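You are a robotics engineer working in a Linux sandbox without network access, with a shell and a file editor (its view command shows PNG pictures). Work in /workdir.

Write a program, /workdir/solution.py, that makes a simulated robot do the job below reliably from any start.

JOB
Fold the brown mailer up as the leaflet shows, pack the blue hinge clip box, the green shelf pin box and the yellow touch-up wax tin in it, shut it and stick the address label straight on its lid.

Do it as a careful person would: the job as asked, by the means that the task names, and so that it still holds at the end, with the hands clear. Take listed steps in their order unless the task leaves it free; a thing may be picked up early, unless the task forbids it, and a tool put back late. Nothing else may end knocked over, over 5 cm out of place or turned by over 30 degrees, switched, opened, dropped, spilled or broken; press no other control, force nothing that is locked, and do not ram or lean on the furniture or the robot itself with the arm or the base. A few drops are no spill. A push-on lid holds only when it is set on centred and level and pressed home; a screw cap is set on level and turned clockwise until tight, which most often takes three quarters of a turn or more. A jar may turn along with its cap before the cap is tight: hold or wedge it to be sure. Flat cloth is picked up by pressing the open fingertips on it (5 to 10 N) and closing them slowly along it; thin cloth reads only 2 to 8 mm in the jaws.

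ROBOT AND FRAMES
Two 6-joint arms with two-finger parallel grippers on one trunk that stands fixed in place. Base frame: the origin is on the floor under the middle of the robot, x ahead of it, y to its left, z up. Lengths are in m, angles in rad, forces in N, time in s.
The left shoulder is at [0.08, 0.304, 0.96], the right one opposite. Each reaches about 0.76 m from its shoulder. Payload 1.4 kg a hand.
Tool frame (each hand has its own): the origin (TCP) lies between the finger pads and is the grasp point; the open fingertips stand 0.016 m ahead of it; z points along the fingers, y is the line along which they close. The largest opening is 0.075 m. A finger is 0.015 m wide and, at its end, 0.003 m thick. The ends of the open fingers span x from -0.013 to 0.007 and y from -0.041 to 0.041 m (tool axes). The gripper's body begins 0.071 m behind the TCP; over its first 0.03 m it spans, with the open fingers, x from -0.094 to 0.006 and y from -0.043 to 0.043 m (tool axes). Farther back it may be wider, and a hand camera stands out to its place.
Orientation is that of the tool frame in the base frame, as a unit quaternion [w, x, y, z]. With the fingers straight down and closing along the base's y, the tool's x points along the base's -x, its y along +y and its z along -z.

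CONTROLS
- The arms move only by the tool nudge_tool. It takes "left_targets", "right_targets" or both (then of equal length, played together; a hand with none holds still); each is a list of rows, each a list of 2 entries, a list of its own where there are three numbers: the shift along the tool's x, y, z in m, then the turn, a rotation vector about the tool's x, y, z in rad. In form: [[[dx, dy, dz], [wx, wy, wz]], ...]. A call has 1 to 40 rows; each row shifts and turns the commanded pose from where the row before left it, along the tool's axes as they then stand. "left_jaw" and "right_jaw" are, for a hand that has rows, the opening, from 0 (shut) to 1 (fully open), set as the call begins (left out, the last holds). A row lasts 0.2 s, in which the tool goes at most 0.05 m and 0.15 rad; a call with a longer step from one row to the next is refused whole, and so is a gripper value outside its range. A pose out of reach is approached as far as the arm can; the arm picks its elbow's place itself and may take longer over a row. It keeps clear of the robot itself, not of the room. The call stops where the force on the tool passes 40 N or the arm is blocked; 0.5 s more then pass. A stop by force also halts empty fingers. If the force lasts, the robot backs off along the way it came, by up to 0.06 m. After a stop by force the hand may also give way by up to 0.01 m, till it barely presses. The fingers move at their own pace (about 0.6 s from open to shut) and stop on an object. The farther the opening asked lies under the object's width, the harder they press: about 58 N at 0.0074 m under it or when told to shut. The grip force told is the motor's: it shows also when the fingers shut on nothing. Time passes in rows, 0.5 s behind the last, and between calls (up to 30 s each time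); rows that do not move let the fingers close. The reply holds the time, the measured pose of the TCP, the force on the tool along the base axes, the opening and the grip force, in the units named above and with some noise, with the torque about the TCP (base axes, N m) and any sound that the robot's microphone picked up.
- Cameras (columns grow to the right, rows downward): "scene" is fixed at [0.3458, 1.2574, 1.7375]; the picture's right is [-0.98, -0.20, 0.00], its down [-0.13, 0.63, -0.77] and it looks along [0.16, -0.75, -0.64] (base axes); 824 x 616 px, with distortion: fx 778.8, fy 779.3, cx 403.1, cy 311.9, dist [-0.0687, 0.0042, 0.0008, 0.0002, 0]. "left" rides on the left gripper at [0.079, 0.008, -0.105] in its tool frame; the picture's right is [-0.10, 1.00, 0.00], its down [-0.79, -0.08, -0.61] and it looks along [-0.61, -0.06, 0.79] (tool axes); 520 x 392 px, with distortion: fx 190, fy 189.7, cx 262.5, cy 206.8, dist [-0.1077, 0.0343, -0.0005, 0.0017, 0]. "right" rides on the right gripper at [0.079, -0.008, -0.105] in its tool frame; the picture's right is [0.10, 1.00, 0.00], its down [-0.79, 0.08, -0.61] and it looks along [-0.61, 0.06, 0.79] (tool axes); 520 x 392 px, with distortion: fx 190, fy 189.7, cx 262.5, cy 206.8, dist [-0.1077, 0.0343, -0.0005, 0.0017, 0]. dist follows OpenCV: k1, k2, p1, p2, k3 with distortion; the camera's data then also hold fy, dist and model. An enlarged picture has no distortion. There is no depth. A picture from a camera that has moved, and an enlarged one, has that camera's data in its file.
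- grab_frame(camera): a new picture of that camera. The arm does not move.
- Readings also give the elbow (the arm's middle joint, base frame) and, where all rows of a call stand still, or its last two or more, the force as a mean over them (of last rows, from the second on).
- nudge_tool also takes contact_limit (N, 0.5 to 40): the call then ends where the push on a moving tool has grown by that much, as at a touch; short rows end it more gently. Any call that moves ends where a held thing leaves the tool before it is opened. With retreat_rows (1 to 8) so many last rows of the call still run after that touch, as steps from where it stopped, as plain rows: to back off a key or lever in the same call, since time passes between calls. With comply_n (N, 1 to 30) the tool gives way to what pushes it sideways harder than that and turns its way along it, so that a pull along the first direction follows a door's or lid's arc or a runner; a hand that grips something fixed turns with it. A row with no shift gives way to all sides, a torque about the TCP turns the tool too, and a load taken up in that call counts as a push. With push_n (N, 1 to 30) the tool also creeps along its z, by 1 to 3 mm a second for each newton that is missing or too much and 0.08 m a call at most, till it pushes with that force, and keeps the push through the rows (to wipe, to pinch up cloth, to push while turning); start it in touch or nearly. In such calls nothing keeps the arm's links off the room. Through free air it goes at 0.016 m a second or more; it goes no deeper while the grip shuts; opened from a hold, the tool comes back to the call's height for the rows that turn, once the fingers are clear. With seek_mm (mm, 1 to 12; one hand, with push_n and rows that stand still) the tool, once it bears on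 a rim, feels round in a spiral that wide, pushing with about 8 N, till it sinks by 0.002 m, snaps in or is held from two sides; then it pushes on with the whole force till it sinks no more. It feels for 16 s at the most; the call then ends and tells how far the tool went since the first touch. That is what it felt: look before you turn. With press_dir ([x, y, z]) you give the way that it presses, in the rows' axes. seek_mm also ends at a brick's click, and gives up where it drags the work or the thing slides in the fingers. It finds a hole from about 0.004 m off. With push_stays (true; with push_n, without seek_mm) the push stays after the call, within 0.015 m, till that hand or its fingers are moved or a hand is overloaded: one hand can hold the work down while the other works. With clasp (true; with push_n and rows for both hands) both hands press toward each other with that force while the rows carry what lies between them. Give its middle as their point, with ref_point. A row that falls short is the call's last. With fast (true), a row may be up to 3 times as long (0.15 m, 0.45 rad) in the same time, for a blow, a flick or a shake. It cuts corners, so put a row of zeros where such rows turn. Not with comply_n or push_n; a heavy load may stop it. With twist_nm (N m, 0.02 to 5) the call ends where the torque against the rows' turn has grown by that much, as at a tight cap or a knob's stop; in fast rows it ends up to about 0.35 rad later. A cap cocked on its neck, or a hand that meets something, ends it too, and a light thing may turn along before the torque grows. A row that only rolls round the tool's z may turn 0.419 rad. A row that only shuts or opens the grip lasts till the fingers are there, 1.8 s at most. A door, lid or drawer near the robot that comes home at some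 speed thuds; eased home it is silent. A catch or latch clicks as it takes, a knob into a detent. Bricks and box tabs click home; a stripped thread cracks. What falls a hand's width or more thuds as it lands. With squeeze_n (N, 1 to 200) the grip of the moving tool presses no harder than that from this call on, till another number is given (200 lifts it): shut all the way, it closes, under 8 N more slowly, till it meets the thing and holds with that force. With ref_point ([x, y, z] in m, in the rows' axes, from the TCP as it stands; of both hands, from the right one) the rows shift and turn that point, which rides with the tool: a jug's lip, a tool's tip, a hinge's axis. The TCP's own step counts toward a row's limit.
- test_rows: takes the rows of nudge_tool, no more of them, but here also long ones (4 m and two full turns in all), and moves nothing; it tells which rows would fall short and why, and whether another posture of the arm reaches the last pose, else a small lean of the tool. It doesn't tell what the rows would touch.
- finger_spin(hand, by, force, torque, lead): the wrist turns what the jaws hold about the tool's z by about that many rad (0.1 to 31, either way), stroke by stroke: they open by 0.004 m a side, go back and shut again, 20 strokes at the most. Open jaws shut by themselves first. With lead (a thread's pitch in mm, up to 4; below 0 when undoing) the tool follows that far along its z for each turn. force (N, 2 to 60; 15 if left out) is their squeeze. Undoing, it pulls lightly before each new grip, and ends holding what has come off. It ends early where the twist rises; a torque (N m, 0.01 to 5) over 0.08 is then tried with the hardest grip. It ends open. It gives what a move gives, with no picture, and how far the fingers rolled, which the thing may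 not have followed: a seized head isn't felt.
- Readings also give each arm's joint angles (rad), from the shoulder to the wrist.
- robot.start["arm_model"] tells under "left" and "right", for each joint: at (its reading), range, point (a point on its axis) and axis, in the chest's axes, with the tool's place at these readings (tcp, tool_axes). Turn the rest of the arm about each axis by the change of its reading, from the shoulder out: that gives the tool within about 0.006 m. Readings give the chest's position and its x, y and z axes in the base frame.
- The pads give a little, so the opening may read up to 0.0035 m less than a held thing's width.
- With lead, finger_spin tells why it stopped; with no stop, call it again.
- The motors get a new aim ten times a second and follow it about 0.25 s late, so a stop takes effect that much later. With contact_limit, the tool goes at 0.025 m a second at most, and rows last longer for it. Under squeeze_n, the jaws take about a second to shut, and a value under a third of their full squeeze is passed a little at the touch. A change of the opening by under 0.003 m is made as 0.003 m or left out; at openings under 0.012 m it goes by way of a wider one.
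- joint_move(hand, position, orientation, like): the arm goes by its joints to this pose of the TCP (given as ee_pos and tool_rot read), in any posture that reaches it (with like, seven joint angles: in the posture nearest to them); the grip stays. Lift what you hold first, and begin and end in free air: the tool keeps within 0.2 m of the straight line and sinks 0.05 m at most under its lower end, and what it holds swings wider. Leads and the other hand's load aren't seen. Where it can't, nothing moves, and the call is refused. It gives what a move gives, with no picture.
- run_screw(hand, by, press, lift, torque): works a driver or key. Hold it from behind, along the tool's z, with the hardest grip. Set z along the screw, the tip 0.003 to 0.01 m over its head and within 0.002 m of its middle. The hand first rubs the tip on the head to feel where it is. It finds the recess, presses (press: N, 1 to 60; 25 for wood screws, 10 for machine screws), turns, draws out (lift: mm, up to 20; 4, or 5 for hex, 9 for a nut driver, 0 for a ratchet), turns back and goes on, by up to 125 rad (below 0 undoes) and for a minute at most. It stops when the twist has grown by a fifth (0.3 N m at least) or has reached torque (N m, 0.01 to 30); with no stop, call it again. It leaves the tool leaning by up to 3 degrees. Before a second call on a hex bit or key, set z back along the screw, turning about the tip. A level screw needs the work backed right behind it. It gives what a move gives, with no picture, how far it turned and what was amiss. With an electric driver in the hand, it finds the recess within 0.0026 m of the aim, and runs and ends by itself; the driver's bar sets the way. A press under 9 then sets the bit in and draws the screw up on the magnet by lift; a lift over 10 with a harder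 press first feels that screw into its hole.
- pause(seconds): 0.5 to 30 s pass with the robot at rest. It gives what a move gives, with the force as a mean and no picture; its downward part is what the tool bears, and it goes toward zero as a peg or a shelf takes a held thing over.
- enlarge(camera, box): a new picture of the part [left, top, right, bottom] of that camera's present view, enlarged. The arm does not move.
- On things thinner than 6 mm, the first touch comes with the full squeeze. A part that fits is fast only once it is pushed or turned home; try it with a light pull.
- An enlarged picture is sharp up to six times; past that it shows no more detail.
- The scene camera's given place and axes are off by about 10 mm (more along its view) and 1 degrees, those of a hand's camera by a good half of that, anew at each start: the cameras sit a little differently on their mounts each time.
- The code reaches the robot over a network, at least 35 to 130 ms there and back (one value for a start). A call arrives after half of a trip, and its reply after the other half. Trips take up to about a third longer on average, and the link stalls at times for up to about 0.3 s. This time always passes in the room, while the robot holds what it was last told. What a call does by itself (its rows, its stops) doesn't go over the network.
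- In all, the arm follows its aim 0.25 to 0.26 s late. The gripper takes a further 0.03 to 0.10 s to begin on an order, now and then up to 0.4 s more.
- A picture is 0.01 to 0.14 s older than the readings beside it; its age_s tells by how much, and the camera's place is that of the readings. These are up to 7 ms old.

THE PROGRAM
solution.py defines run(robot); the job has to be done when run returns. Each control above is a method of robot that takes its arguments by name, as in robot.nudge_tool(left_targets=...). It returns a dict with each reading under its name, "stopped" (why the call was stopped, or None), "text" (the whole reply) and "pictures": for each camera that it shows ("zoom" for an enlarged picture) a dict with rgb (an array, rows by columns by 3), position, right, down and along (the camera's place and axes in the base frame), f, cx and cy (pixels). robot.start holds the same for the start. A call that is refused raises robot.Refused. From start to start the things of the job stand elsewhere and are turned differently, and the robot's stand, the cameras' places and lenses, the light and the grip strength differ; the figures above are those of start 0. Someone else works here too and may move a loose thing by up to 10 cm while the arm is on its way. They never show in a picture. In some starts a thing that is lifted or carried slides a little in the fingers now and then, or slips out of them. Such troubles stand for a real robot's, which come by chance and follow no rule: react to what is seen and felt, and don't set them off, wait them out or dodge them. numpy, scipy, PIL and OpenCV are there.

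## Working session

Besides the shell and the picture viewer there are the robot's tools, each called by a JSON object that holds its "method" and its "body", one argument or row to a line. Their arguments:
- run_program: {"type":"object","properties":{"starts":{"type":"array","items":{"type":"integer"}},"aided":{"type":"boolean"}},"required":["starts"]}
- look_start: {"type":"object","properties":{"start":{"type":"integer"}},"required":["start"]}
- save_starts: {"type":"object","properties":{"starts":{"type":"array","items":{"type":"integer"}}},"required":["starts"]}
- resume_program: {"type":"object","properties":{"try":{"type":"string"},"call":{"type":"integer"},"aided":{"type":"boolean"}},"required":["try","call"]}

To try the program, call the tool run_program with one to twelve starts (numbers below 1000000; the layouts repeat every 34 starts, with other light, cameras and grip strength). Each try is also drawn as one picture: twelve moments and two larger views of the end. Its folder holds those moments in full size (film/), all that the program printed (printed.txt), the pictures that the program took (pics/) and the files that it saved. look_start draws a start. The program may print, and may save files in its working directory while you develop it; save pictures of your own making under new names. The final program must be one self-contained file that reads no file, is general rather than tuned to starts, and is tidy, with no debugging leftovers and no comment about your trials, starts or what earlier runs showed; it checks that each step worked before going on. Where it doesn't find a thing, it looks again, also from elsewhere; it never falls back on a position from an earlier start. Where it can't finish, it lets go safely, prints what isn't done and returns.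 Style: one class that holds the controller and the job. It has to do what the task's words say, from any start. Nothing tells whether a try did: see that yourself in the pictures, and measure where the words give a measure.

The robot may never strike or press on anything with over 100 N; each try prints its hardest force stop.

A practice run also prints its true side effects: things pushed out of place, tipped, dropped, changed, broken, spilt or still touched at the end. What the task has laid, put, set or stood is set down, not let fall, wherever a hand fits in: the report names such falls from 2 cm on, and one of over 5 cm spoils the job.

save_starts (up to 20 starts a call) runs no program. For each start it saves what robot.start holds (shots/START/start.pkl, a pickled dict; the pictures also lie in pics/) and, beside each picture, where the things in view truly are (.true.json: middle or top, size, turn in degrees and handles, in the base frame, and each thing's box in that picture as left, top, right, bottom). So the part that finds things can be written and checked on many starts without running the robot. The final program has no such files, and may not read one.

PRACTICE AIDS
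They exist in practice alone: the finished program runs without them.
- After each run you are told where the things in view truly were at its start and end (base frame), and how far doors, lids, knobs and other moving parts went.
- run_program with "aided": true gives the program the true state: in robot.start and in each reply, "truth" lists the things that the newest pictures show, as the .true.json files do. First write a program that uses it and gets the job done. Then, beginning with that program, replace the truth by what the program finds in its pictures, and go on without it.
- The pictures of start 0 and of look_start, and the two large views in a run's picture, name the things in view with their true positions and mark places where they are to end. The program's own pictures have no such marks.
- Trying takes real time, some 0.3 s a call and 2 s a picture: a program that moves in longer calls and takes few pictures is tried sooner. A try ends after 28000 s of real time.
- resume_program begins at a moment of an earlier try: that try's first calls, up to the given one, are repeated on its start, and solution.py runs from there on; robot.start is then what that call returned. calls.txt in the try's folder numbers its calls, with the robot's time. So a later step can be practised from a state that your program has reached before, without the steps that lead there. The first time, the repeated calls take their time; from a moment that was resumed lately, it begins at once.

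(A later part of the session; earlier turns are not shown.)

```bash
cd /workdir && cat src/a_base.py src/b_mailer.py
```

```text
"""Folds a roll-end mailer from its flat blank, packs three things in it, shuts it and labels it.

The box frame lies on the bench under the middle of the mailer's base: X to the right seen from the front wall,
Y toward the lid, Z up. Lengths are in m, forces in N, fold angles and headings in degrees.
"""
import re
from contextlib import suppress
from types import SimpleNamespace

import cv2
import numpy as np
from scipy.optimize import least_squares
from scipy.spatial.transform import Rotation

HANDS = ('left', 'right')
SIDE = {'left': -1, 'right': 1}
OTHER = {'left': 'right', 'right': 'left'}
BENCH = 0.74
CARD = 0.003
OPENING = 0.075
TIP = np.array([-0.001, 0, 0.016])
PALM_EDGE = np.array([0.006, 0, -0.071])
JOINTS = [0, 1, 3, 4, 5, 6]
STIFFNESS = np.array([80, 80, 80, 10, 10, 10.0])
FLEX = np.array([3.3, 0.4, 1.8, 6, 5.5, 6]) * 1e-3
FRICTION_LAG = np.array([4, 13, 7, 6, 7, 7]) * 1e-3
STRAIGHTEST = 0.7
BODY_CORNER = np.array([0.12, 0.836])
HAND_BALLS = ((0, -0.04, 0.008, 0.012), (0, 0.04, 0.008, 0.012), (0.087, 0, -0.118, 0.026), (-0.045, 0, -0.08, 0.075),
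              (-0.044, 0, -0.2, 0.08))
UP = np.array([0, 0, 1.0])


# ---------------------------------------------------------------- poses

def unit(v):
    v = np.asarray(v, float)
    return v / np.linalg.norm(v)


def cos_sin(deg):
    return np.cos(np.radians(deg)), np.sin(np.radians(deg))


def rexp(w):
    return cv2.Rodrigues(np.asarray(w, float).reshape(3, 1))[0]


def rlog(R):
    return Rotation.from_matrix(R).as_rotvec()


def turn_z(deg):
    return rexp([0, 0, np.radians(deg)])


def pose(R=np.eye(3), p=(0, 0, 0)):
    M = np.eye(4)
    M[:3, :3], M[:3, 3] = R, p
    return M


def on_bench(x, y, heading):
    return pose(turn_z(heading), [x, y, BENCH])


def heading_of(M):
    return np.degrees(np.arctan2(M[1, 0], M[0, 0]))


def wrap(deg, period=360):
    return (deg + period / 2) % period - period / 2


def inverse(M):
    return pose(M[:3, :3].T, -M[:3, :3].T @ M[:3, 3])


def apply(M, points):
    return np.asarray(points, float) @ M[:3, :3].T + M[:3, 3]


def nearest_rotation(A):
    U, _, V = np.linalg.svd(A)
    return U @ V


def axes(z, x):
    """The rotation with this z axis whose x axis is nearest to x."""
    z = unit(z)
    x = unit(np.asarray(x, float) - z * np.dot(x, z))
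    return np.column_stack([x, np.cross(z, x), z])


def lean(toward, tilt):
    """A direction that points down and leans by tilt toward the given heading."""
    (ca, sa), (ct, st) = cos_sin(toward), cos_sin(tilt)
    return np.array([st * ca, st * sa, -ct])


def tip_at(p, R, point=TIP):
    return pose(R, np.asarray(p, float) - R @ point)


def between(A, B, s):
    R = A[:3, :3] @ rexp(s * rlog(A[:3, :3].T @ B[:3, :3]))
    return tip_at((1 - s) * apply(A, TIP) + s * apply(B, TIP), R)


def gap(A, B):
    """How far the fingertip goes and the tool turns from one pose to the other."""
    return np.linalg.norm(apply(A, TIP) - apply(B, TIP)), np.linalg.norm(rlog(A[:3, :3].T @ B[:3, :3]))


# ---------------------------------------------------------------- arm model

def arm_model(data, chest):
    limits = np.array(data['range'])[JOINTS]
    limits[2, 0] = STRAIGHTEST / 2
    return SimpleNamespace(
        at=np.array(data['at'])[JOINTS], limits=limits,
        points=np.array(data['point'])[JOINTS] + chest, axes=np.array([unit(data['axis'][j]) for j in JOINTS]),
        tool=pose(nearest_rotation(np.array(data['tool_axes']).T), np.array(data['tcp']) + chest))


def forward(model, q):
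    """The tool's pose, its Jacobian and the joints' places."""
    G, places, directions = np.eye(4), np.zeros((6, 3)), np.zeros((6, 3))
    for i in range(6):
        places[i], directions[i] = G[:3, :3] @ model.points[i] + G[:3, 3], G[:3, :3] @ model.axes[i]
        R = rexp(model.axes[i] * (q[i] - model.at[i]))
        G = G @ pose(R, model.points[i] - R @ model.points[i])
    M = G @ model.tool
    return M, np.vstack([np.cross(directions, M[:3, 3] - places).T, directions.T]), places


def solve_joints(model, M, q, margin=0.0):
    """Joint angles near q for the pose M, and the error that is left."""
    for _ in range(40):
        F, J, _ = forward(model, q)
        e = np.r_[M[:3, 3] - F[:3, 3], 0.2 * rlog(M[:3, :3] @ F[:3, :3].T)]
        if np.abs(e).max() < 1e-4:
            break
        J[3:] *= 0.2
        d = np.linalg.solve(J.T @ J + 1e-4 * np.eye(6), J.T @ e)
        if d[2] < 0 and q[2] <= model.limits[2, 0] + margin:
            J[:, 2] = 0
            d = np.linalg.solve(J.T @ J + 1e-4 * np.eye(6), J.T @ e)
        q = np.clip(q + d * min(1, 0.5 / np.abs(d).max()), model.limits[:, 0] + margin, model.limits[:, 1] - margin)
    return q, np.linalg.norm(e)


# ---------------------------------------------------------------- the mailer

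WALL_Y, EAR_X, OUTER_X, TOP_X, INNER_X, RIM_X = 0.0555, 0.0947, 0.0982, 0.1574, 0.1642, 0.221
LID_Y, WING_X, TUCK_Y = 0.1145, 0.087, 0.222
WALL_SPAN, LID_SPAN = LID_Y - WALL_Y, TUCK_Y - LID_Y


def mirrored(outline):
    return [(-x, y) for x, y in outline][::-1]


def rounded(cx, cy, r, first, last, n):
    return [(cx + r * np.cos(a), cy + r * np.sin(a)) for a in np.radians(np.linspace(first, last, n))]


def cut_panels():
    """Each panel's parent, a point on its crease, the crease's axis and its outline in the flat blank."""
    def both(half):
        return half + mirrored(half)
    table = {
        'base': (None, None, None, both([(OUTER_X, -WALL_Y), (OUTER_X, WALL_Y)])),
        'front wall': ('base', (0, -WALL_Y), (-1, 0),
                       both(rounded(0, -0.114, 0.0105, 70, 0, 3) + [(EAR_X, -0.114), (EAR_X, -WALL_Y)])),
        'back wall': ('base', (0, WALL_Y), (1, 0), both([(EAR_X, WALL_Y), (EAR_X, LID_Y)])),
        'lid': ('back wall', (0, LID_Y), (1, 0), both([(WING_X, LID_Y), (WING_X, TUCK_Y)])),
        'tuck flap': ('lid', (0, TUCK_Y), (1, 0), both([(0.0825, TUCK_Y)] + rounded(0.0585, 0.252, 0.024, 0, 90, 5)))}
    ear = [(EAR_X, 0.0587), (0.147, 0.0587), (0.147, 0.097), (0.124, 0.111), (EAR_X, 0.1125)]
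    wing = [(WING_X, 0.117), (0.1, 0.121), (0.115, 0.133), (0.128, 0.149), (0.137, 0.162), (0.137, 0.198),
            (WING_X, 0.216)]
    for hand, s in SIDE.items():
        for name, parent, x, outline in (
                ('front ear', 'front wall', EAR_X, [(x, -y) for x, y in ear][::-1]),
                ('back ear', 'back wall', EAR_X, ear),
                ('outer wall', 'base', OUTER_X, [(OUTER_X, -0.057), (TOP_X, -0.057), (TOP_X, 0.057), (OUTER_X, 0.057)]),
                ('wall top', f'{hand} outer wall', TOP_X,
                 [(TOP_X, -0.055), (INNER_X, -0.055), (INNER_X, 0.055), (TOP_X, 0.055)]),
                ('inner wall', f'{hand} wall top', INNER_X,
                 [(INNER_X, -0.0535), (RIM_X, -0.05), (RIM_X, 0.05), (INNER_X, 0.0535)]),
                ('wing', 'lid', WING_X, wing)):
            table[f'{hand} {name}'] = (parent, (s * x, 0), (0, -s), outline if s > 0 else mirrored(outline))
    return {name: SimpleNamespace(parent=row[0], point=row[1], axis=row[2], outline=row[3])
            for name, row in table.items()}


PANELS = cut_panels()
NAMES = list(PANELS)
CUT, CREASE, SLOT, SLIT, FOLD, FLUTES = range(6)


def carried_by(name):
    return [] if name == 'base' else carried_by(PANELS[name].parent) + [name]


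def panel_frames(angles):
    """Where each panel's part of the flat blank lies in the box frame at these fold angles."""
    frames = {'base': np.eye(4)}
    for name in NAMES[1:]:
        panel = PANELS[name]
        R, p = rexp(np.radians(angles.get(name, 0)) * np.array([*panel.axis, 0])), np.array([*panel.point, CARD / 2])
        frames[name] = frames[panel.parent] @ pose(R, p - R @ p)
    return frames


def rim_pieces(step=0.012):
    """The panels' rims in short pieces: each one's panel, ends, kind and the panel beyond it."""
    rows = []

    def add(panel, a, b, kind, beyond=-1):
        n = max(1, round(np.linalg.norm(np.subtract(b, a)) / step))
        points = np.linspace(a, b, n + 1)
        rows.extend((panel, *points[i], *points[i + 1], kind, beyond) for i in range(n))

    def on_crease(panel, ends):
        return all(abs((x - panel.point[0]) * panel.axis[1] - (y - panel.point[1]) * panel.axis[0]) < 1e-5
                   for x, y in ends)

    for k, (name, panel) in enumerate(PANELS.items()):
        for ends in zip(panel.outline, panel.outline[1:] + panel.outline[:1]):
            children = [j for j, p in enumerate(PANELS.values()) if p.parent == name and on_crease(p, ends)]
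            if panel.parent and on_crease(panel, ends):
                add(k, *ends, CREASE, NAMES.index(panel.parent))
            elif children:
                add(k, *ends, CREASE, children[0])
            elif np.linalg.norm(np.subtract(*ends)) > 0.004:
                add(k, *ends, SLIT if all(abs(x) < 0.158 and 0.056 < abs(y) < 0.059 for x, y in ends) else CUT)
    for sx in (1, -1):
        for sy in (1, -1):
            slot = [(sx * x, sy * y) for x, y in ((0.089, 0.0175), (0.089, 0.041), (0.094, 0.041), (0.094, 0.0175))]
            slot = slot[::sx * sy]
            for ends in zip(slot, slot[1:] + slot[:1]):
                add(0, *ends, SLOT)
    rows = np.array(rows)
    a, b = rows[:, 1:3], rows[:, 3:5]
    along = (b - a) / np.linalg.norm(b - a, axis=1)[:, None]
    return SimpleNamespace(panel=rows[:, 0].astype(int), a=a, b=b, outward=np.c_[along[:, 1], -along[:, 0]],
                           kind=rows[:, 5].astype(int), beyond=rows[:, 6].astype(int))


RIMS = rim_pieces()
HULLS = [cv2.convexHull(np.float32(p.outline))[:, 0].astype(float) for p in PANELS.values()]
CARRIES = {hinge: np.array([hinge in carried_by(n) for n in NAMES]) for hinge in NAMES[1:]}


def behind_card(points, eye, frames):
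    """Which points lie behind a panel, seen from the eye."""
    hidden = np.zeros(len(points), bool)
    for frame, hull in zip(frames, HULLS):
        p, e = (apply(inverse(frame), x) - UP * CARD / 2 for x in (points, eye))
        k = np.nonzero((p[:, 2] * e[2] < 0) & (np.abs(p[:, 2]) > 0.002))[0]
        x = p[k, :2] + (e[:2] - p[k, :2]) * (p[k, 2] / (p[k, 2] - e[2]))[:, None]
        d = np.roll(hull, -1, 0) - hull
        d /= np.linalg.norm(d, axis=1)[:, None]
        hidden[k] |= (d[:, 0] * (x[:, None, 1] - hull[:, 1]) - d[:, 1] * (x[:, None, 0] - hull[:, 0]) > -0.001).all(1)
    return hidden


# ---------------------------------------------------------------- the other things

LABEL, FEEDER, LEAFLET = (0.06, 0.08), (0.12, 0.118, 0.075), (0.42, 0.193)
LEAFLET_SLOPE = np.array([0, 0.454, 0.891])
FEEDER_BEHIND, LID_Z, LABEL_X, LABEL_TILT, LABEL_DROOP = 0.043, 0.0605, 0.02, 50, 46


def flat_item(name, size, tilts, berths, shove=0.0, lid=None):
    """An item whose frame lies under its middle; the jaws close along its y. Of the round tin only the lid has colour.

    The fingers carry it into the box at one of the tilts. A berth tells the X and Y at which it is lowered, the height
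    of what it comes to lie on, and the X and Y at which it is set down. It is then shoved so far to the right.
    """
    half = np.array(size[:2]) / 2
    rim = rounded(0, 0, half[0], 0, 340, 18) if lid else [half * (a, b) for a in (-1, 1) for b in (-1, 1)]
    return SimpleNamespace(name=name, colour=name.split()[0], size=size, round=bool(lid), radius=np.linalg.norm(rim[0]),
                           corners=np.array([(*p, size[2] - z) for p in rim for z in (0, lid or size[2])]),
                           tilts=tilts, berths=berths, shove=shove)


ITEMS = (flat_item('blue hinge clip box', (0.09, 0.052, 0.018), (35, 39, 30), shove=0.015, berths=(
             (0.028, 0.002, 0, 0.032, 0.006), (0.02, 0.007, 0, 0.032, 0.008), (0.02, -0.004, 0, 0.032, 0.002))),
         flat_item('green shelf pin box', (0.044, 0.064, 0.016), (46, 43), (
             (-0.025, 0.018, 0, -0.025, 0.034), (-0.031, 0.024, 0, -0.029, 0.034), (0.03, 0.018, 0.018, 0.03, 0.018))),
         flat_item('yellow touch-up wax tin', (0.048, 0.048, 0.016), (25,), lid=0.007, berths=(
             (-0.026, -0.021, 0, -0.026, -0.015), (-0.029, -0.026, 0, -0.029, -0.019),
             (-0.026, -0.015, 0, -0.026, -0.012), (0.035, -0.018, 0.018, 0.035, -0.014))))


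def label_attitude(camera, skew, tilt=LABEL_TILT):
    """The fingers' attitude in the label's frame."""
    return axes(lean(90, tilt), [camera, 0, 0]) @ rexp([0, np.radians(skew * camera), 0])

def laying(grip, slope, reach=0.066, up=0.0):
    """The hand's pose in the box frame while the label slopes down from the jaws to its far end's place on the lid."""
    c, s = cos_sin(slope)
    return tip_at([LABEL_X, 0.04 - reach * c, LID_Z + reach * s + up], label_attitude(*grip[:2]))
```

```bash
cd /workdir && cat src/c_vision.py src/c_zplan.py
```

```text
# ---------------------------------------------------------------- pictures

WIDTHS = (12, 9, 6, 4, 3, 2, 1.5, 1.5)


def make_view(picture):
    """A picture with its camera, its log brightness and colours, and where it shows the dark hands."""
    rgb = picture['rgb']
    told = pose(nearest_rotation(np.column_stack([picture[k] for k in ('right', 'down', 'along')])),
                picture['position'])
    log = np.log(cv2.GaussianBlur(rgb.astype(np.float32), (0, 0), 0.7) + 4)
    bright = log.mean(2)
    brown = cv2.GaussianBlur(log[..., 0] - 0.5 * log[..., 1] - 0.5 * log[..., 2], (0, 0), 0.7)
    level, block = np.percentile(bright, 75), np.ones((7, 7), np.uint8)
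    dark = ((bright < level - 0.85) & (brown < np.percentile(brown, 75) - 0.08)) | (bright < level - 1.3)
    dark = cv2.dilate(cv2.morphologyEx(np.uint8(dark), cv2.MORPH_OPEN, block), block)
    return SimpleNamespace(
        rgb=rgb, told=told, prior=told, pose=told, size=np.array(rgb.shape[1::-1]),
        focal=np.array([picture['f'], picture.get('fy', picture['f'])]), centre=np.array([picture['cx'], picture['cy']]),
        dist=np.array(picture.get('dist', np.zeros(5)), float), layers=np.dstack([bright, brown, np.float32(dark)]),
        red=log[..., 0] - log[..., 1], green=log[..., 1] - log[..., 2])


def project(view, points):
    d = (np.asarray(points, float) - view.pose[:3, 3]) @ view.pose[:3, :3]
    depth = np.maximum(d[..., 2], 1e-3)
    x, y = d[..., 0] / depth, d[..., 1] / depth
    k1, k2, p1, p2, _ = view.dist
    r2 = np.minimum(x * x + y * y, 6)
    g = 1 + k1 * r2 + k2 * r2 * r2
    return np.stack([x * g + 2 * p1 * x * y + p2 * (r2 + 2 * x * x),
                     y * g + p1 * (r2 + 2 * y * y) + 2 * p2 * x * y], -1) * view.focal + view.centre


def in_picture(view, uv, margin=4):
    return ((uv > margin) & (uv < view.size - 1 - margin)).all(-1)


def sample(image, uv, fill=1):
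    flat = np.clip(uv, -1e4, 1e4).astype(np.float32).reshape(uv.shape[0], -1, 2)
    out = cv2.remap(image, flat[..., 0], flat[..., 1], cv2.INTER_LINEAR, borderValue=(fill,) * 4)
    return out.reshape(uv.shape[:-1] + image.shape[2:])


def level_grid(x_range, y_range, z, cell):
    """Points of a level plane, rows along x and columns along y."""
    x, y = np.meshgrid(np.arange(*x_range, cell), np.arange(*y_range, cell), indexing='ij')
    return np.dstack([x, y, np.full_like(x, z)])


def blank_candidates(view, count=10, cell=0.005):
    """Poses at which the flat blank's outline lies best on the steps from bench colour to card colour."""
    grid = level_grid((-0.05, 0.95), (-0.55, 0.65), BENCH, cell)
    layers = sample(view.layers, project(view, grid))
    seen = np.float32(layers[..., 2] < 0.05)
    weight = cv2.GaussianBlur(seen, (0, 0), 1.2)
    brown = cv2.GaussianBlur(layers[..., 1] * seen, (0, 0), 1.2) / (weight + 1e-3)
    slope = np.dstack(np.gradient(brown)) * (weight > 0.6)[..., None]
    slope = cv2.GaussianBlur(slope / np.hypot(np.linalg.norm(slope, axis=2), 0.008)[..., None], (0, 0), 1.2)
    cut = RIMS.kind == CUT
    middle, outward = (RIMS.a + RIMS.b)[cut] / 2, RIMS.outward[cut]
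    spectra = [np.fft.rfft2(slope[..., i]) for i in range(2)]
    headings, scores = np.arange(-180, 180, 5), []
    for heading in headings:
        R = turn_z(heading)[:2, :2]
        stamp = np.zeros(slope.shape)
        np.add.at(stamp, tuple((np.round(middle @ R.T / cell).astype(int) % slope.shape[:2]).T), -outward @ R.T)
        scores.append(np.fft.irfft2(sum(spectra[i] * np.conj(np.fft.rfft2(stamp[..., i])) for i in range(2)),
                                    slope.shape[:2]))
    scores = np.array(scores)
    scores[:, (np.abs(grid[..., 0] - 0.43) > 0.27) | (np.abs(grid[..., 1] - 0.06) > 0.36)] = -np.inf
    found = []
    for _ in range(count):
        k, i, j = np.unravel_index(scores.argmax(), scores.shape)
        found.append(on_bench(*grid[i, j, :2], headings[k]))
        scores[np.abs(wrap(headings - headings[k])) < 8, max(i - 3, 0):i + 4, max(j - 3, 0):j + 4] = -np.inf
    return found


def visible_rims(view, frames):
    """The rim pieces that the view shows: index, ends, kind and on which side alone card lies, if on one."""
    eye, M = view.pose[:3, 3], frames[RIMS.panel]
    to_eye = np.einsum('nji,nj->ni', M[:, :3, :3], eye - M[:, :3, 3])
    to_eye -= np.c_[(RIMS.a + RIMS.b) / 2, np.full(len(M), CARD / 2)]
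    from_above, facing = to_eye[:, 2] > 0, (to_eye[:, :2] * RIMS.outward).sum(1) > 0
    bent = (M[:, :3, 2] * frames[RIMS.beyond][:, :3, 2]).sum(1) < np.cos(np.radians(12))
    kind = np.where((RIMS.kind == CREASE) & bent, FOLD, RIMS.kind)
    steep = np.abs(to_eye[:, 2]) / np.linalg.norm(to_eye, axis=1)
    kind = np.where((kind == CUT) & ((to_eye[:, :2] * RIMS.outward).sum(1) > 2 * np.abs(to_eye[:, 2])), FLUTES, kind)
    height = np.where(kind == FLUTES, CARD / 2, np.where(from_above ^ (facing & (kind == CUT)), CARD, 0))
    a, b = (np.einsum('nij,nj->ni', M[:, :3, :3], np.c_[end, height]) + M[:, :3, 3] for end in (RIMS.a, RIMS.b))
    middle = (a + b) / 2
    k = np.nonzero(in_picture(view, project(view, a)) & in_picture(view, project(view, b))
                   & ((middle - eye) @ view.pose[:3, 2] > 0.03) & ((kind != CREASE) | (RIMS.beyond < RIMS.panel))
                   & ((steep > 0.06) | (kind == FLUTES)))[0]
    k = k[~behind_card(middle[k], eye, frames)]
    ray = middle[k] - eye
    aside = np.cross(b[k] - a[k], ray)
    aside *= (0.018 * np.linalg.norm(ray, axis=1) / np.linalg.norm(aside, axis=1))[:, None]
    card = behind_card(eye + 3 * np.r_[ray + aside, ray - aside], eye, frames).reshape(2, -1).astype(int)
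    return k, a[k], b[k], kind[k], card[0] - card[1]


def edge_strength(view, a, b, kind, side, reach):
    """How much each line across a rim piece looks like that rim, pixel by pixel, and whether it is in the clear."""
    ua, ub = project(view, a), project(view, b)
    length = np.linalg.norm(ub - ua, axis=1)
    normal = (ub - ua)[:, ::-1] * [1, -1] / np.maximum(length, 1e-6)[:, None]
    uv = (ua[:, None, None] + (ub - ua)[:, None, None] * np.linspace(0.1, 0.9, 5)[:, None, None]
          + normal[:, None, None] * np.arange(-reach - 3, reach + 4)[:, None])
    samples = sample(view.layers, uv)
    bright, brown, dark = np.moveaxis(samples.mean(1), 2, 0)
    rough = np.abs(np.diff(samples[..., 0], 2, axis=1)).mean(1)
    ripple = rough[:, 3:-3] - np.maximum(rough[:, 6:], rough[:, :-6])
    step = np.abs(bright[:, 4:-2] - bright[:, 2:-4])
    colour = (brown[:, 4:-2] - brown[:, 2:-4]) * side[:, None]
    groove = (bright[:, 6:] + bright[:, :-6]) / 2 - (bright[:, 2:-4] + bright[:, 3:-3] + bright[:, 4:-2]) / 3

    def level(x):
        return np.maximum(x, 0) / (1 + np.maximum(x, 0))
    kind = kind[:, None]
    strength = np.select([kind == FLUTES, side[:, None] != 0, (kind == CREASE) | (kind == SLIT)],
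                         [level(np.maximum(groove / 0.07, ripple / 0.05)), 0.6 * level(colour / 0.02) + 0.4 * level(step / 0.08), level(groove / 0.03)],
                         level(step / 0.06))
    return strength, dark[:, 3:-3] < 0.1, normal, np.clip(length / 6, 0.2, 1.5)


def fit_mailer(views, box, angles, free=None, box_slack=(0.01, 0.05), camera_slack=(0.002, 0.006),
               widths=WIDTHS):
    """Moves the box, the free creases (name: slack in degrees) and the cameras till the rims lie on the edges seen."""
    free, angles = free or {}, dict(angles)
    first = 3 + len(free)
    slack = np.r_[box_slack[0], box_slack, np.radians(list(free.values())),
                  np.tile(np.repeat(camera_slack, 3), len(views))]
    moved = np.zeros(len(slack))
    result = SimpleNamespace(box=box, angles=angles, score=0, count=0, poses=[v.prior for v in views])
    for view in views:
        view.pose = view.prior
    for width in widths:
        local, reach, parts = panel_frames(angles), int(2.5 * width + 2), []
        frames = np.array([box @ local[n] for n in NAMES])
        for i, view in enumerate(views):
            k, a, b, kind, side = visible_rims(view, frames)
            if len(k) < 3:
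                continue
            strength, clear, normal, weight = edge_strength(view, a, b, kind, side, reach)
            P = (a + b) / 2
            G = np.stack([((project(view, P + e) - project(view, P)) * normal).sum(1) for e in np.eye(3) * 1e-4], 1) * 1e4
            J = np.zeros((len(k), len(slack)))
            J[:, :2], J[:, 2] = G[:, :2], np.cross(P - box[:3, 3], G)[:, 2]
            for c, name in enumerate(free):
                M, panel = box @ local[name], PANELS[name]
                lever = np.cross(P - apply(M, [*panel.point, CARD / 2]), G)
                J[:, 3 + c] = CARRIES[name][RIMS.panel[k]] * (lever @ M[:3, :3] @ [*panel.axis, 0])
            J[:, first + 6 * i:first + 6 * i + 6] = -np.c_[G, np.cross(P - view.pose[:3, 3], G)]
            parts.append((J, strength ** 2 * clear, weight, clear[:, reach], k))
        if not parts:
            return result
        J, strength, weight, clear, k = (np.concatenate(x) for x in zip(*parts))
        offsets, step = np.arange(-reach, reach + 1), np.zeros(len(slack))
        for _ in range(6):
            near = np.exp(-0.5 * ((offsets - (J @ step)[:, None]) / width) ** 2)
            mass = (strength * near).sum(1)
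            target = (strength * near * offsets).sum(1) / (mass + 1e-9)
            w = weight * mass / (mass + 0.03 * near.sum(1) + 0.1) / (width ** 2 + 1) / 2
            information = J.T @ (w[:, None] * J) + np.diag(slack ** -2.0)
            step = np.linalg.solve(information, J.T @ (w * target) - moved / slack ** 2)
        moved += step
        box = pose(rexp(UP * step[2]) @ box[:3, :3], box[:3, 3] + [*step[:2], 0])
        for c, name in enumerate(free):
            angles[name] = angles.get(name, 0) + np.degrees(step[3 + c])
        for view, c in zip(views, step[first:].reshape(-1, 6)):
            view.pose = pose(rexp(c[3:]) @ view.pose[:3, :3], view.pose[:3, 3] + c[:3])
    hit = np.sqrt((strength * (np.abs(offsets - (J @ step)[:, None]) < 1.6)).max(1))
    weight = weight * clear
    result.box, result.poses, result.covariance = box, [v.pose for v in views], np.linalg.inv(information)
    result.score, result.count = (hit * weight).sum() / (weight.sum() + 5), weight.sum()
    result.hit, result.weight, result.panel = hit, weight, RIMS.panel[k]
    return result


def evidence(fit):
    return (fit.score - 0.3) * fit.count


def scan_crease(views, box, angles, name, span, step=2.5):
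    """The angles within the span at which the rims that this crease carries lie best on edges, best first."""
    tried = np.arange(span[0], span[1] + 1, step)
    support = np.zeros(len(tried))
    for i, angle in enumerate(tried):
        local = panel_frames({**angles, name: angle})
        frames = np.array([box @ local[n] for n in NAMES])
        for view in views:
            _, a, b, kind, side = visible_rims(view, frames)
            if len(a):
                strength, clear, _, weight = edge_strength(view, a, b, kind, side, 2)
                support[i] += (((strength * clear).max(1) - 0.33) * weight * clear[:, 2]).sum()
    padded = np.r_[-np.inf, support, -np.inf]
    peaks = np.nonzero((support >= padded[:-2]) & (support >= padded[2:]))[0]
    return tried[peaks[np.argsort(-support[peaks])]]


def measure_mailer(views, box, angles, spans, guess=(), slack=(0.008, 0.06)):
    """The box's pose and the angles of the creases named, each of which lies near its guess or anywhere in its span."""
    free, angles = {**dict.fromkeys(guess, 6), **dict.fromkeys(spans, 12)}, {**angles, **dict(guess)}
    best = max((fit_mailer(views, box, angles, free, slack, widths=WIDTHS[first:]) for first in (0, 3, 5)), key=evidence)
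    for name, span in [*spans.items()] * min(len(spans), 2):
        for view, placed in zip(views, best.poses):
            view.pose = placed
        fits = [fit_mailer(views, best.box, {**best.angles, name: angle}, free, slack, widths=(2, 1.5, 1.5))
                for angle in scan_crease(views, best.box, best.angles, name, span)[:2]]
        best = max([best] + fits, key=evidence)
    return best


def search_mailer(views, box, angles):
    """The pose of the partly folded mailer, anywhere within a hand's breadth of where it was."""
    shifts = [(x, y) for x in np.arange(-0.1, 0.11, 0.025) for y in np.arange(-0.1, 0.11, 0.025) if np.hypot(x, y) < 0.115]
    starts = [pose(p=[*shift, 0]) @ box @ pose(turn_z(turn)) for shift in shifts for turn in (0, -20, 20)]
    fits = [fit_mailer(views, start, angles, None, (0.03, 0.25), widths=(12, 7, 4, 1.5)) for start in starts]
    return max(fits, key=evidence).box


def colour_inside(view, box, colour, z):
    """The area that shows the colour within the box's walls, taken at this height."""
    cell = 0.002
    level = apply(box, level_grid((-0.086, 0.086), (-0.05, 0.05), z, cell))
    return (sample(colour_share(view, colour), project(view, level), 0) > 0.5).sum() * cell ** 2


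def locate_blank(view):
    """The flat blank anywhere in a view whose camera is known only roughly."""
    fits = [fit_mailer([view], box, {}, box_slack=(0.03, 0.15), camera_slack=(0.012, 0.05),
                       widths=(9, 7, 5, 4, 3, 2, 1.5, 1.5)) for box in blank_candidates(view)]
    return max(fits, key=evidence)


def climb(score, start, steps, rounds):
    """A pattern search for the highest score, with steps that are halved in each round."""
    x, best = np.array(start, float), score(start)
    for scale in 0.5 ** np.arange(rounds):
        for _ in range(12):
            tried = [x + way * scale * step for step in np.diag(steps) for way in (1, -1)]
            scores = [score(t) for t in tried]
            if max(scores) <= best:
                break
            x, best = tried[int(np.argmax(scores))], max(scores)
    return x, best


def along_outline(corners, step):
    """Evenly spread points on the convex outline of plane points, and the outward normals there."""
    a = cv2.convexHull(np.float32(corners))[:, 0]
    d = np.roll(a, -1, 0) - a
    length = np.linalg.norm(d, axis=1)
    ends = np.cumsum(length)
    at = (np.arange(step) + 0.5) / step * ends[-1]
    k = np.searchsorted(ends, at)
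    way = d[k] / length[k, None]
    return a[k] + way * (at - ends[k] + length[k])[:, None], way[:, ::-1] * [1, -1]


def colour_share(view, colour):
    """From 0 to 1, how much each pixel has of an item's colour."""
    r, g = view.red, view.green
    value = {'blue': np.minimum(-r - g, -2 * r), 'green': np.minimum(-2 * r, g - r),
             'yellow': np.minimum(g - 1.5 * r, g + 2 * r - 0.3)}[colour]
    return np.clip((value - 0.12) / 0.4, 0, 1)


def item_layers(view, item):
    """The share of the item's colour, and where something dark may hide the item."""
    share = colour_share(view, item.colour)
    return np.dstack([share, view.layers[..., 2] * (cv2.dilate(share, np.ones((9, 9))) < 0.5)])


def item_contrast(view, layers, item, place, reach):
    """How well the item's outline at this place parts its colour from the rest, within so many pixels."""
    points, normals = along_outline(project(view, apply(place, item.corners)), 72)
    across = sample(layers, points[:, None] + normals[:, None] * reach * np.array([-1, -0.4, 0.4, 1])[:, None])
    clear = across[..., 1].max(1) < 0.3
    return ((across[..., 0] @ [0.5, 0.5, -0.5, -0.5]) * clear).sum() / (clear.sum() + 0.35 * (~clear).sum())


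def locate_item(view, item, near=None, floor=BENCH):
    """Where the item's outline lies best on its colour: its pose, the score and its size in pixels."""
    layers = item_layers(view, item)
    span = ((0.1, 0.8), (-0.45, 0.8)) if near is None else [(c - 0.13, c + 0.13) for c in near[:2]]
    grid = level_grid(*span, floor + 0.8 * item.size[2], 0.004)
    seen = sample(layers, project(view, grid), 0)[..., 0] * ((grid - view.pose[:3, 3]) @ view.pose[:3, 2] > 0.03)
    blobs = cv2.GaussianBlur(np.float32(seen), (0, 0), 4) - 0.8 * cv2.GaussianBlur(np.float32(seen), (0, 0), 12)

    def placed(x):
        return pose(turn_z(x[2]), [x[0], x[1], floor])

    def contrast(reach):
        return lambda x: item_contrast(view, layers, item, placed(x), reach)

    found = SimpleNamespace(pose=None, score=0, pixels=0)
    for _ in range(3):
        i, j = np.unravel_index(blobs.argmax(), blobs.shape)
        if blobs[i, j] < 0.08:
            break
        blobs[max(i - 12, 0):i + 13, max(j - 12, 0):j + 13] = 0
        pixels = item.size[1] * view.focal[0] / np.linalg.norm(grid[i, j] - view.pose[:3, 3])
        x, _ = max((climb(contrast(pixels / 5), [*grid[i, j, :2], heading], (0.006, 0.006, 12), 2)
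                    for heading in ((0,) if item.round else (0, 45, 90, 135))), key=lambda result: result[1])
        x, score = climb(contrast(max(3, pixels / 12)), x, (0.002, 0.002, 4), 4)
        if score > found.score:
            found = SimpleNamespace(pose=placed(x), score=score, pixels=pixels)
    return found


def locate_label(view, z=FEEDER[2] + BENCH):
    """Where the bright label lies on the feeder's dark top: its pose and the score."""
    cell, bright, warmth = 0.004, view.layers[..., 0], view.red + view.green
    grid = level_grid((0.15, 0.85), (-0.6, 0.1), z, cell)
    level, uv = np.percentile(bright, 75), project(view, grid)
    uv[(grid - view.pose[:3, 3]) @ view.pose[:3, 2] < 0.03] = -9
    white = np.clip(bright - level + 0.6, 0, 0.7) / 0.7 * np.clip((np.percentile(warmth, 80) - warmth - 0.05) / 0.15, 0, 1)
    white = cv2.morphologyEx(sample(np.float32(white), uv, 0), cv2.MORPH_CLOSE, np.ones((3, 3)))
    dark = sample(np.float32(np.clip((level - 0.2 - bright) / 0.45, 0, 1)), uv, 0.5)

    def least(plan, heading, spots, size):
        smooth = cv2.blur(plan, (size, size))
        shifts = np.array(spots) @ turn_z(heading)[:2, :2].T / cell
        return np.min([np.roll(smooth, -np.round(shift).astype(int), (0, 1)) for shift in shifts], 0)

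    headings = np.arange(-180, 180, 6)
    inside = [(x, y) for x in (-0.018, 0.018) for y in (-0.025, 0, 0.028)]
    around = [(x, y) for x in (-0.044, 0.044) for y in (0.003, 0.03, 0.06, 0.085)] + [(0, 0.055), (0, 0.085)]
    scores = np.array([least(white, h, inside, 5) * least(dark, h, around, 3) for h in headings])
    k, i, j = np.unravel_index(scores.argmax(), scores.shape)
    found = fit_label(view, pose(turn_z(headings[k]), grid[i, j]), True)
    found.score = scores.max() * (found.score > 0.2)
    return found


def fit_label(view, guess, on_feeder):
    """The pose near the guess at which the label's outline parts bright from dark best, and that contrast."""
    points, normals = along_outline([(sx * LABEL[0] / 2, sy * LABEL[1] / 2) for sx in (-1, 1) for sy in (-1, 1)], 140)
    backed = points[:, 1] > (-0.006 if on_feeder else -1)

    def placed(x):
        return pose(turn_z(x[2]), [x[0], x[1], guess[2, 3]])

    def contrast(x, reach):
        across = points[backed, None] + normals[backed, None] * reach * np.array([-1, -0.4, 0.4, 1])[:, None]
        levels = sample(view.layers[..., 0], project(view, apply(placed(x), np.pad(across, ((0, 0), (0, 0), (0, 1))))))
        return (np.exp(levels - 5.5) @ [0.5, 0.5, -0.5, -0.5]).mean()

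    pixel = np.linalg.norm(guess[:3, 3] - view.pose[:3, 3]) / view.focal[0]
    x, _ = climb(lambda x: contrast(x, 0.008), [*guess[:2, 3], heading_of(guess)], (0.003, 0.003, 4), 2)
    x, score = climb(lambda x: contrast(x, max(0.003, 2 * pixel)), x, (0.001, 0.001, 2), 4)
    return SimpleNamespace(pose=placed(x), score=score)


def locate_leaflet(views):
    """Where the leaflet's stand is, from the pale foot and sides of its sheet against the bench: its pose and the score."""
    half, foot = LEAFLET[0] / 2, np.array([0, -LEAFLET[1] / 2, 0])
    rim = [(foot + [x, 0, 0], -LEAFLET_SLOPE) for x in np.linspace(-half, half, 18)[1:-1]]
    rim += [(foot + [s * half, 0, 0] + up * LEAFLET_SLOPE, [s, 0, 0]) for s, top in ((1, 0.12), (-1, 0.05))
            for up in np.arange(0.02, top, 0.015)]
    points, normals = (np.array(column) for column in zip(*rim))
    layers = []
    for view in views:
        warmth = view.red + view.green
        layers.append(np.dstack([np.clip((np.percentile(warmth, 80) - warmth - 0.1) / 0.15, 0, 1), view.layers[..., 2]]))

    def contrast(x, reach):
        across = apply(on_bench(*x), points[:, None] + normals[:, None] * reach * np.array([-1, -0.3, 0.3, 1])[:, None])
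        seen = np.concatenate([sample(pale, project(view, across)) for view, pale in zip(views, layers)])
        clear = seen[..., 1].max(1) < 0.3
        return (seen[..., 0] @ [0.5, 0.5, -0.5, -0.5] * clear).sum() / (clear.sum() + 0.3 * (~clear).sum())

    starts = [(x, y, h) for x in np.arange(0.62, 0.95, 0.03) for y in np.arange(0.2, 0.56, 0.05) for h in (-102, -90, -78)]
    x, _ = max((climb(lambda x: contrast(x, 0.025), start, (0.015, 0.025, 5), 2)
                for start in sorted(starts, key=lambda x: -contrast(x, 0.04))[:4]), key=lambda result: result[1])
    x, score = climb(lambda x: contrast(x, 0.01), x, (0.005, 0.008, 2), 3)
    return SimpleNamespace(pose=on_bench(*x), score=score)


def bench_map(views, box):
    """For each cell of PLAN, whether one of the views shows the bench's wood or card there."""
    near = np.linalg.norm(PLAN - box[:3, 3] - [0.1, 0, 0], axis=2) < 0.35
    wood = np.zeros(near.shape, bool)
    for view in views:
        uv = project(view, PLAN)
        clear = (sample(view.layers, uv)[..., 2] < 0.05) & ((PLAN - view.pose[:3, 3]) @ view.pose[:3, 2] > 0.03)
        warmth = sample(view.red + view.green, uv)
        if (clear & near).sum() > 200:
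            wood |= clear & (warmth > np.median(warmth[clear & near]) - 0.17)
    return wood


PLAN = level_grid((0.1, 0.85), (-0.55, 0.8), BENCH, 0.01)




# ---------------------------------------------------------------- room on the bench

# Patches of the box frame (X from, X to, Y from, Y to) that the card or a low hand takes up.
BLANK = ((-RIM_X, RIM_X, -0.057, 0.057), (-0.147, 0.147, -0.114, 0.2), (-WING_X, WING_X, 0.2, 0.276))
OPEN_SIDES = ((-RIM_X, RIM_X, -0.065, 0.065),)
ONE_SIDE_OPEN = ((-RIM_X, 0.1, -0.065, 0.065),)
WALL_WORK = ((-0.3, 0, -0.16, 0.2), (0, 0.19, -0.12, 0.04))
EAR_WORK = ((0, 0.31, -0.16, 0.16),)
RIGHT_WORK = EAR_WORK + ((0, 0.365, -0.18, 0.08),)
LEFT_WORK = ((-0.31, 0, -0.09, 0.05), (0, 0.16, -0.2, 0.1))
# How far back the left arm comes, reckoned on the bench along the leaflet's slope, while it raises the back wall.
BACK_WORK = ((-0.39, -0.12, 0, 0.21),)


def outline_of(M, size):
    corners = [(sx * size[0] / 2, sy * size[1] / 2) for sx in (-1, 1) for sy in (-1, 1)]
    return apply(M, np.pad(along_outline(corners, 48)[0], ((0, 0), (0, 1))))


def stages_of(route, count=12):
    return [between(a, b, u) for a, b in zip(route, route[1:]) for u in np.linspace(0, 1, count)] or route


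def distances(points, boxes, patches):
    """How far each point lies outside the nearest of the patches, with the box at any of these poses."""
    local, patches = np.array([apply(inverse(box), points)[:, :2] for box in boxes]), np.array(patches)[:, None, None]
    beyond = np.maximum(patches[..., ::2] - local, local - patches[..., 1::2])
    return (np.linalg.norm(np.maximum(beyond, 0), axis=3) + np.minimum(beyond.max(3), 0)).min((0, 1))


def plan_places(start, label, leaflet):
    """Where the mailer is to lie for its back wall, front wall, right ears, right side and the rest, and its way there."""
    feeder = np.r_[outline_of(label @ pose(p=[0, FEEDER_BEHIND, 0]), FEEDER), outline_of(label, LABEL)]
    stand, nearest = outline_of(leaflet, LEAFLET), start[0, 3] - 0.04

    def first_clear(routes, patches, room=0.015, behind=None, room_behind=0.02):
        """The first route that keeps the patches off the feeder and those behind off the leaflet, or the roomiest."""
        def lack(route):
            stages = stages_of(route)
            return max(0, 4 * (room - distances(feeder, stages, patches).min()),
                       room_behind - distances(stand, stages, behind).min() if behind else 0)
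        return min(routes, key=lack)

    def place(x, heading, rate, least, most, patches):
        return first_clear([[on_bench(max(x, nearest), y, heading + rate * y)] for y in np.arange(least, most, 0.01)], patches)[0]
    walls = place(0.415, -87, 70, -0.02, 0.21, BLANK + WALL_WORK)
    right = place(0.42, -90, 30, walls[1, 3], 0.28, RIGHT_WORK)
    ears = right if right[1, 3] < 0.2 else place(0.42, -90, 40, walls[1, 3], 0.28, EAR_WORK)
    rest = place(0.44, -88, 0, -0.02, 0.15, LEFT_WORK)
    others = [on_bench(max(0.395, nearest), y, max(heading, 70 * y - 87))
              for y in np.arange(-0.06, 0.145, 0.01) for heading in (-90, -78, -70, -62)]
    back = first_clear([[M] for M in [walls] + sorted(others, key=lambda M: np.dot(gap(M, walls), (1, 0.2)))],
                       BLANK + WALL_WORK, behind=BLANK + BACK_WORK)[0]
    vias = [pose(p=[x, y, 0]) @ back for x in (0, max(0.34, nearest) - back[0, 3]) for y in np.arange(-0.04, 0.1, 0.01)]
    routes = [[start, back]] + [[start, pose(start[:3, :3], via[:3, 3]), via, back]
                                for via in sorted(vias, key=lambda via: gap(via, back)[0])]
    room, room_behind = (min(0.012, distances(points, [start, back], BLANK).min() - 0.002) for points in (feeder, stand))
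    route = first_clear(routes, BLANK, room, BLANK, room_behind)
    return SimpleNamespace(route=route, back=back, walls=walls, ears=ears, right=right, rest=rest)


def room_left(points, plan):
    """How far each point lies from all that the plan takes up."""
    return np.min([distances(points, stages_of(route), patches) for route, patches in (
        (plan.route, BLANK), ([plan.back, plan.walls], WALL_WORK), ([plan.back, plan.walls, plan.right], OPEN_SIDES),
        ([plan.right, plan.rest], ONE_SIDE_OPEN), ([plan.rest], LEFT_WORK))], 0)
```

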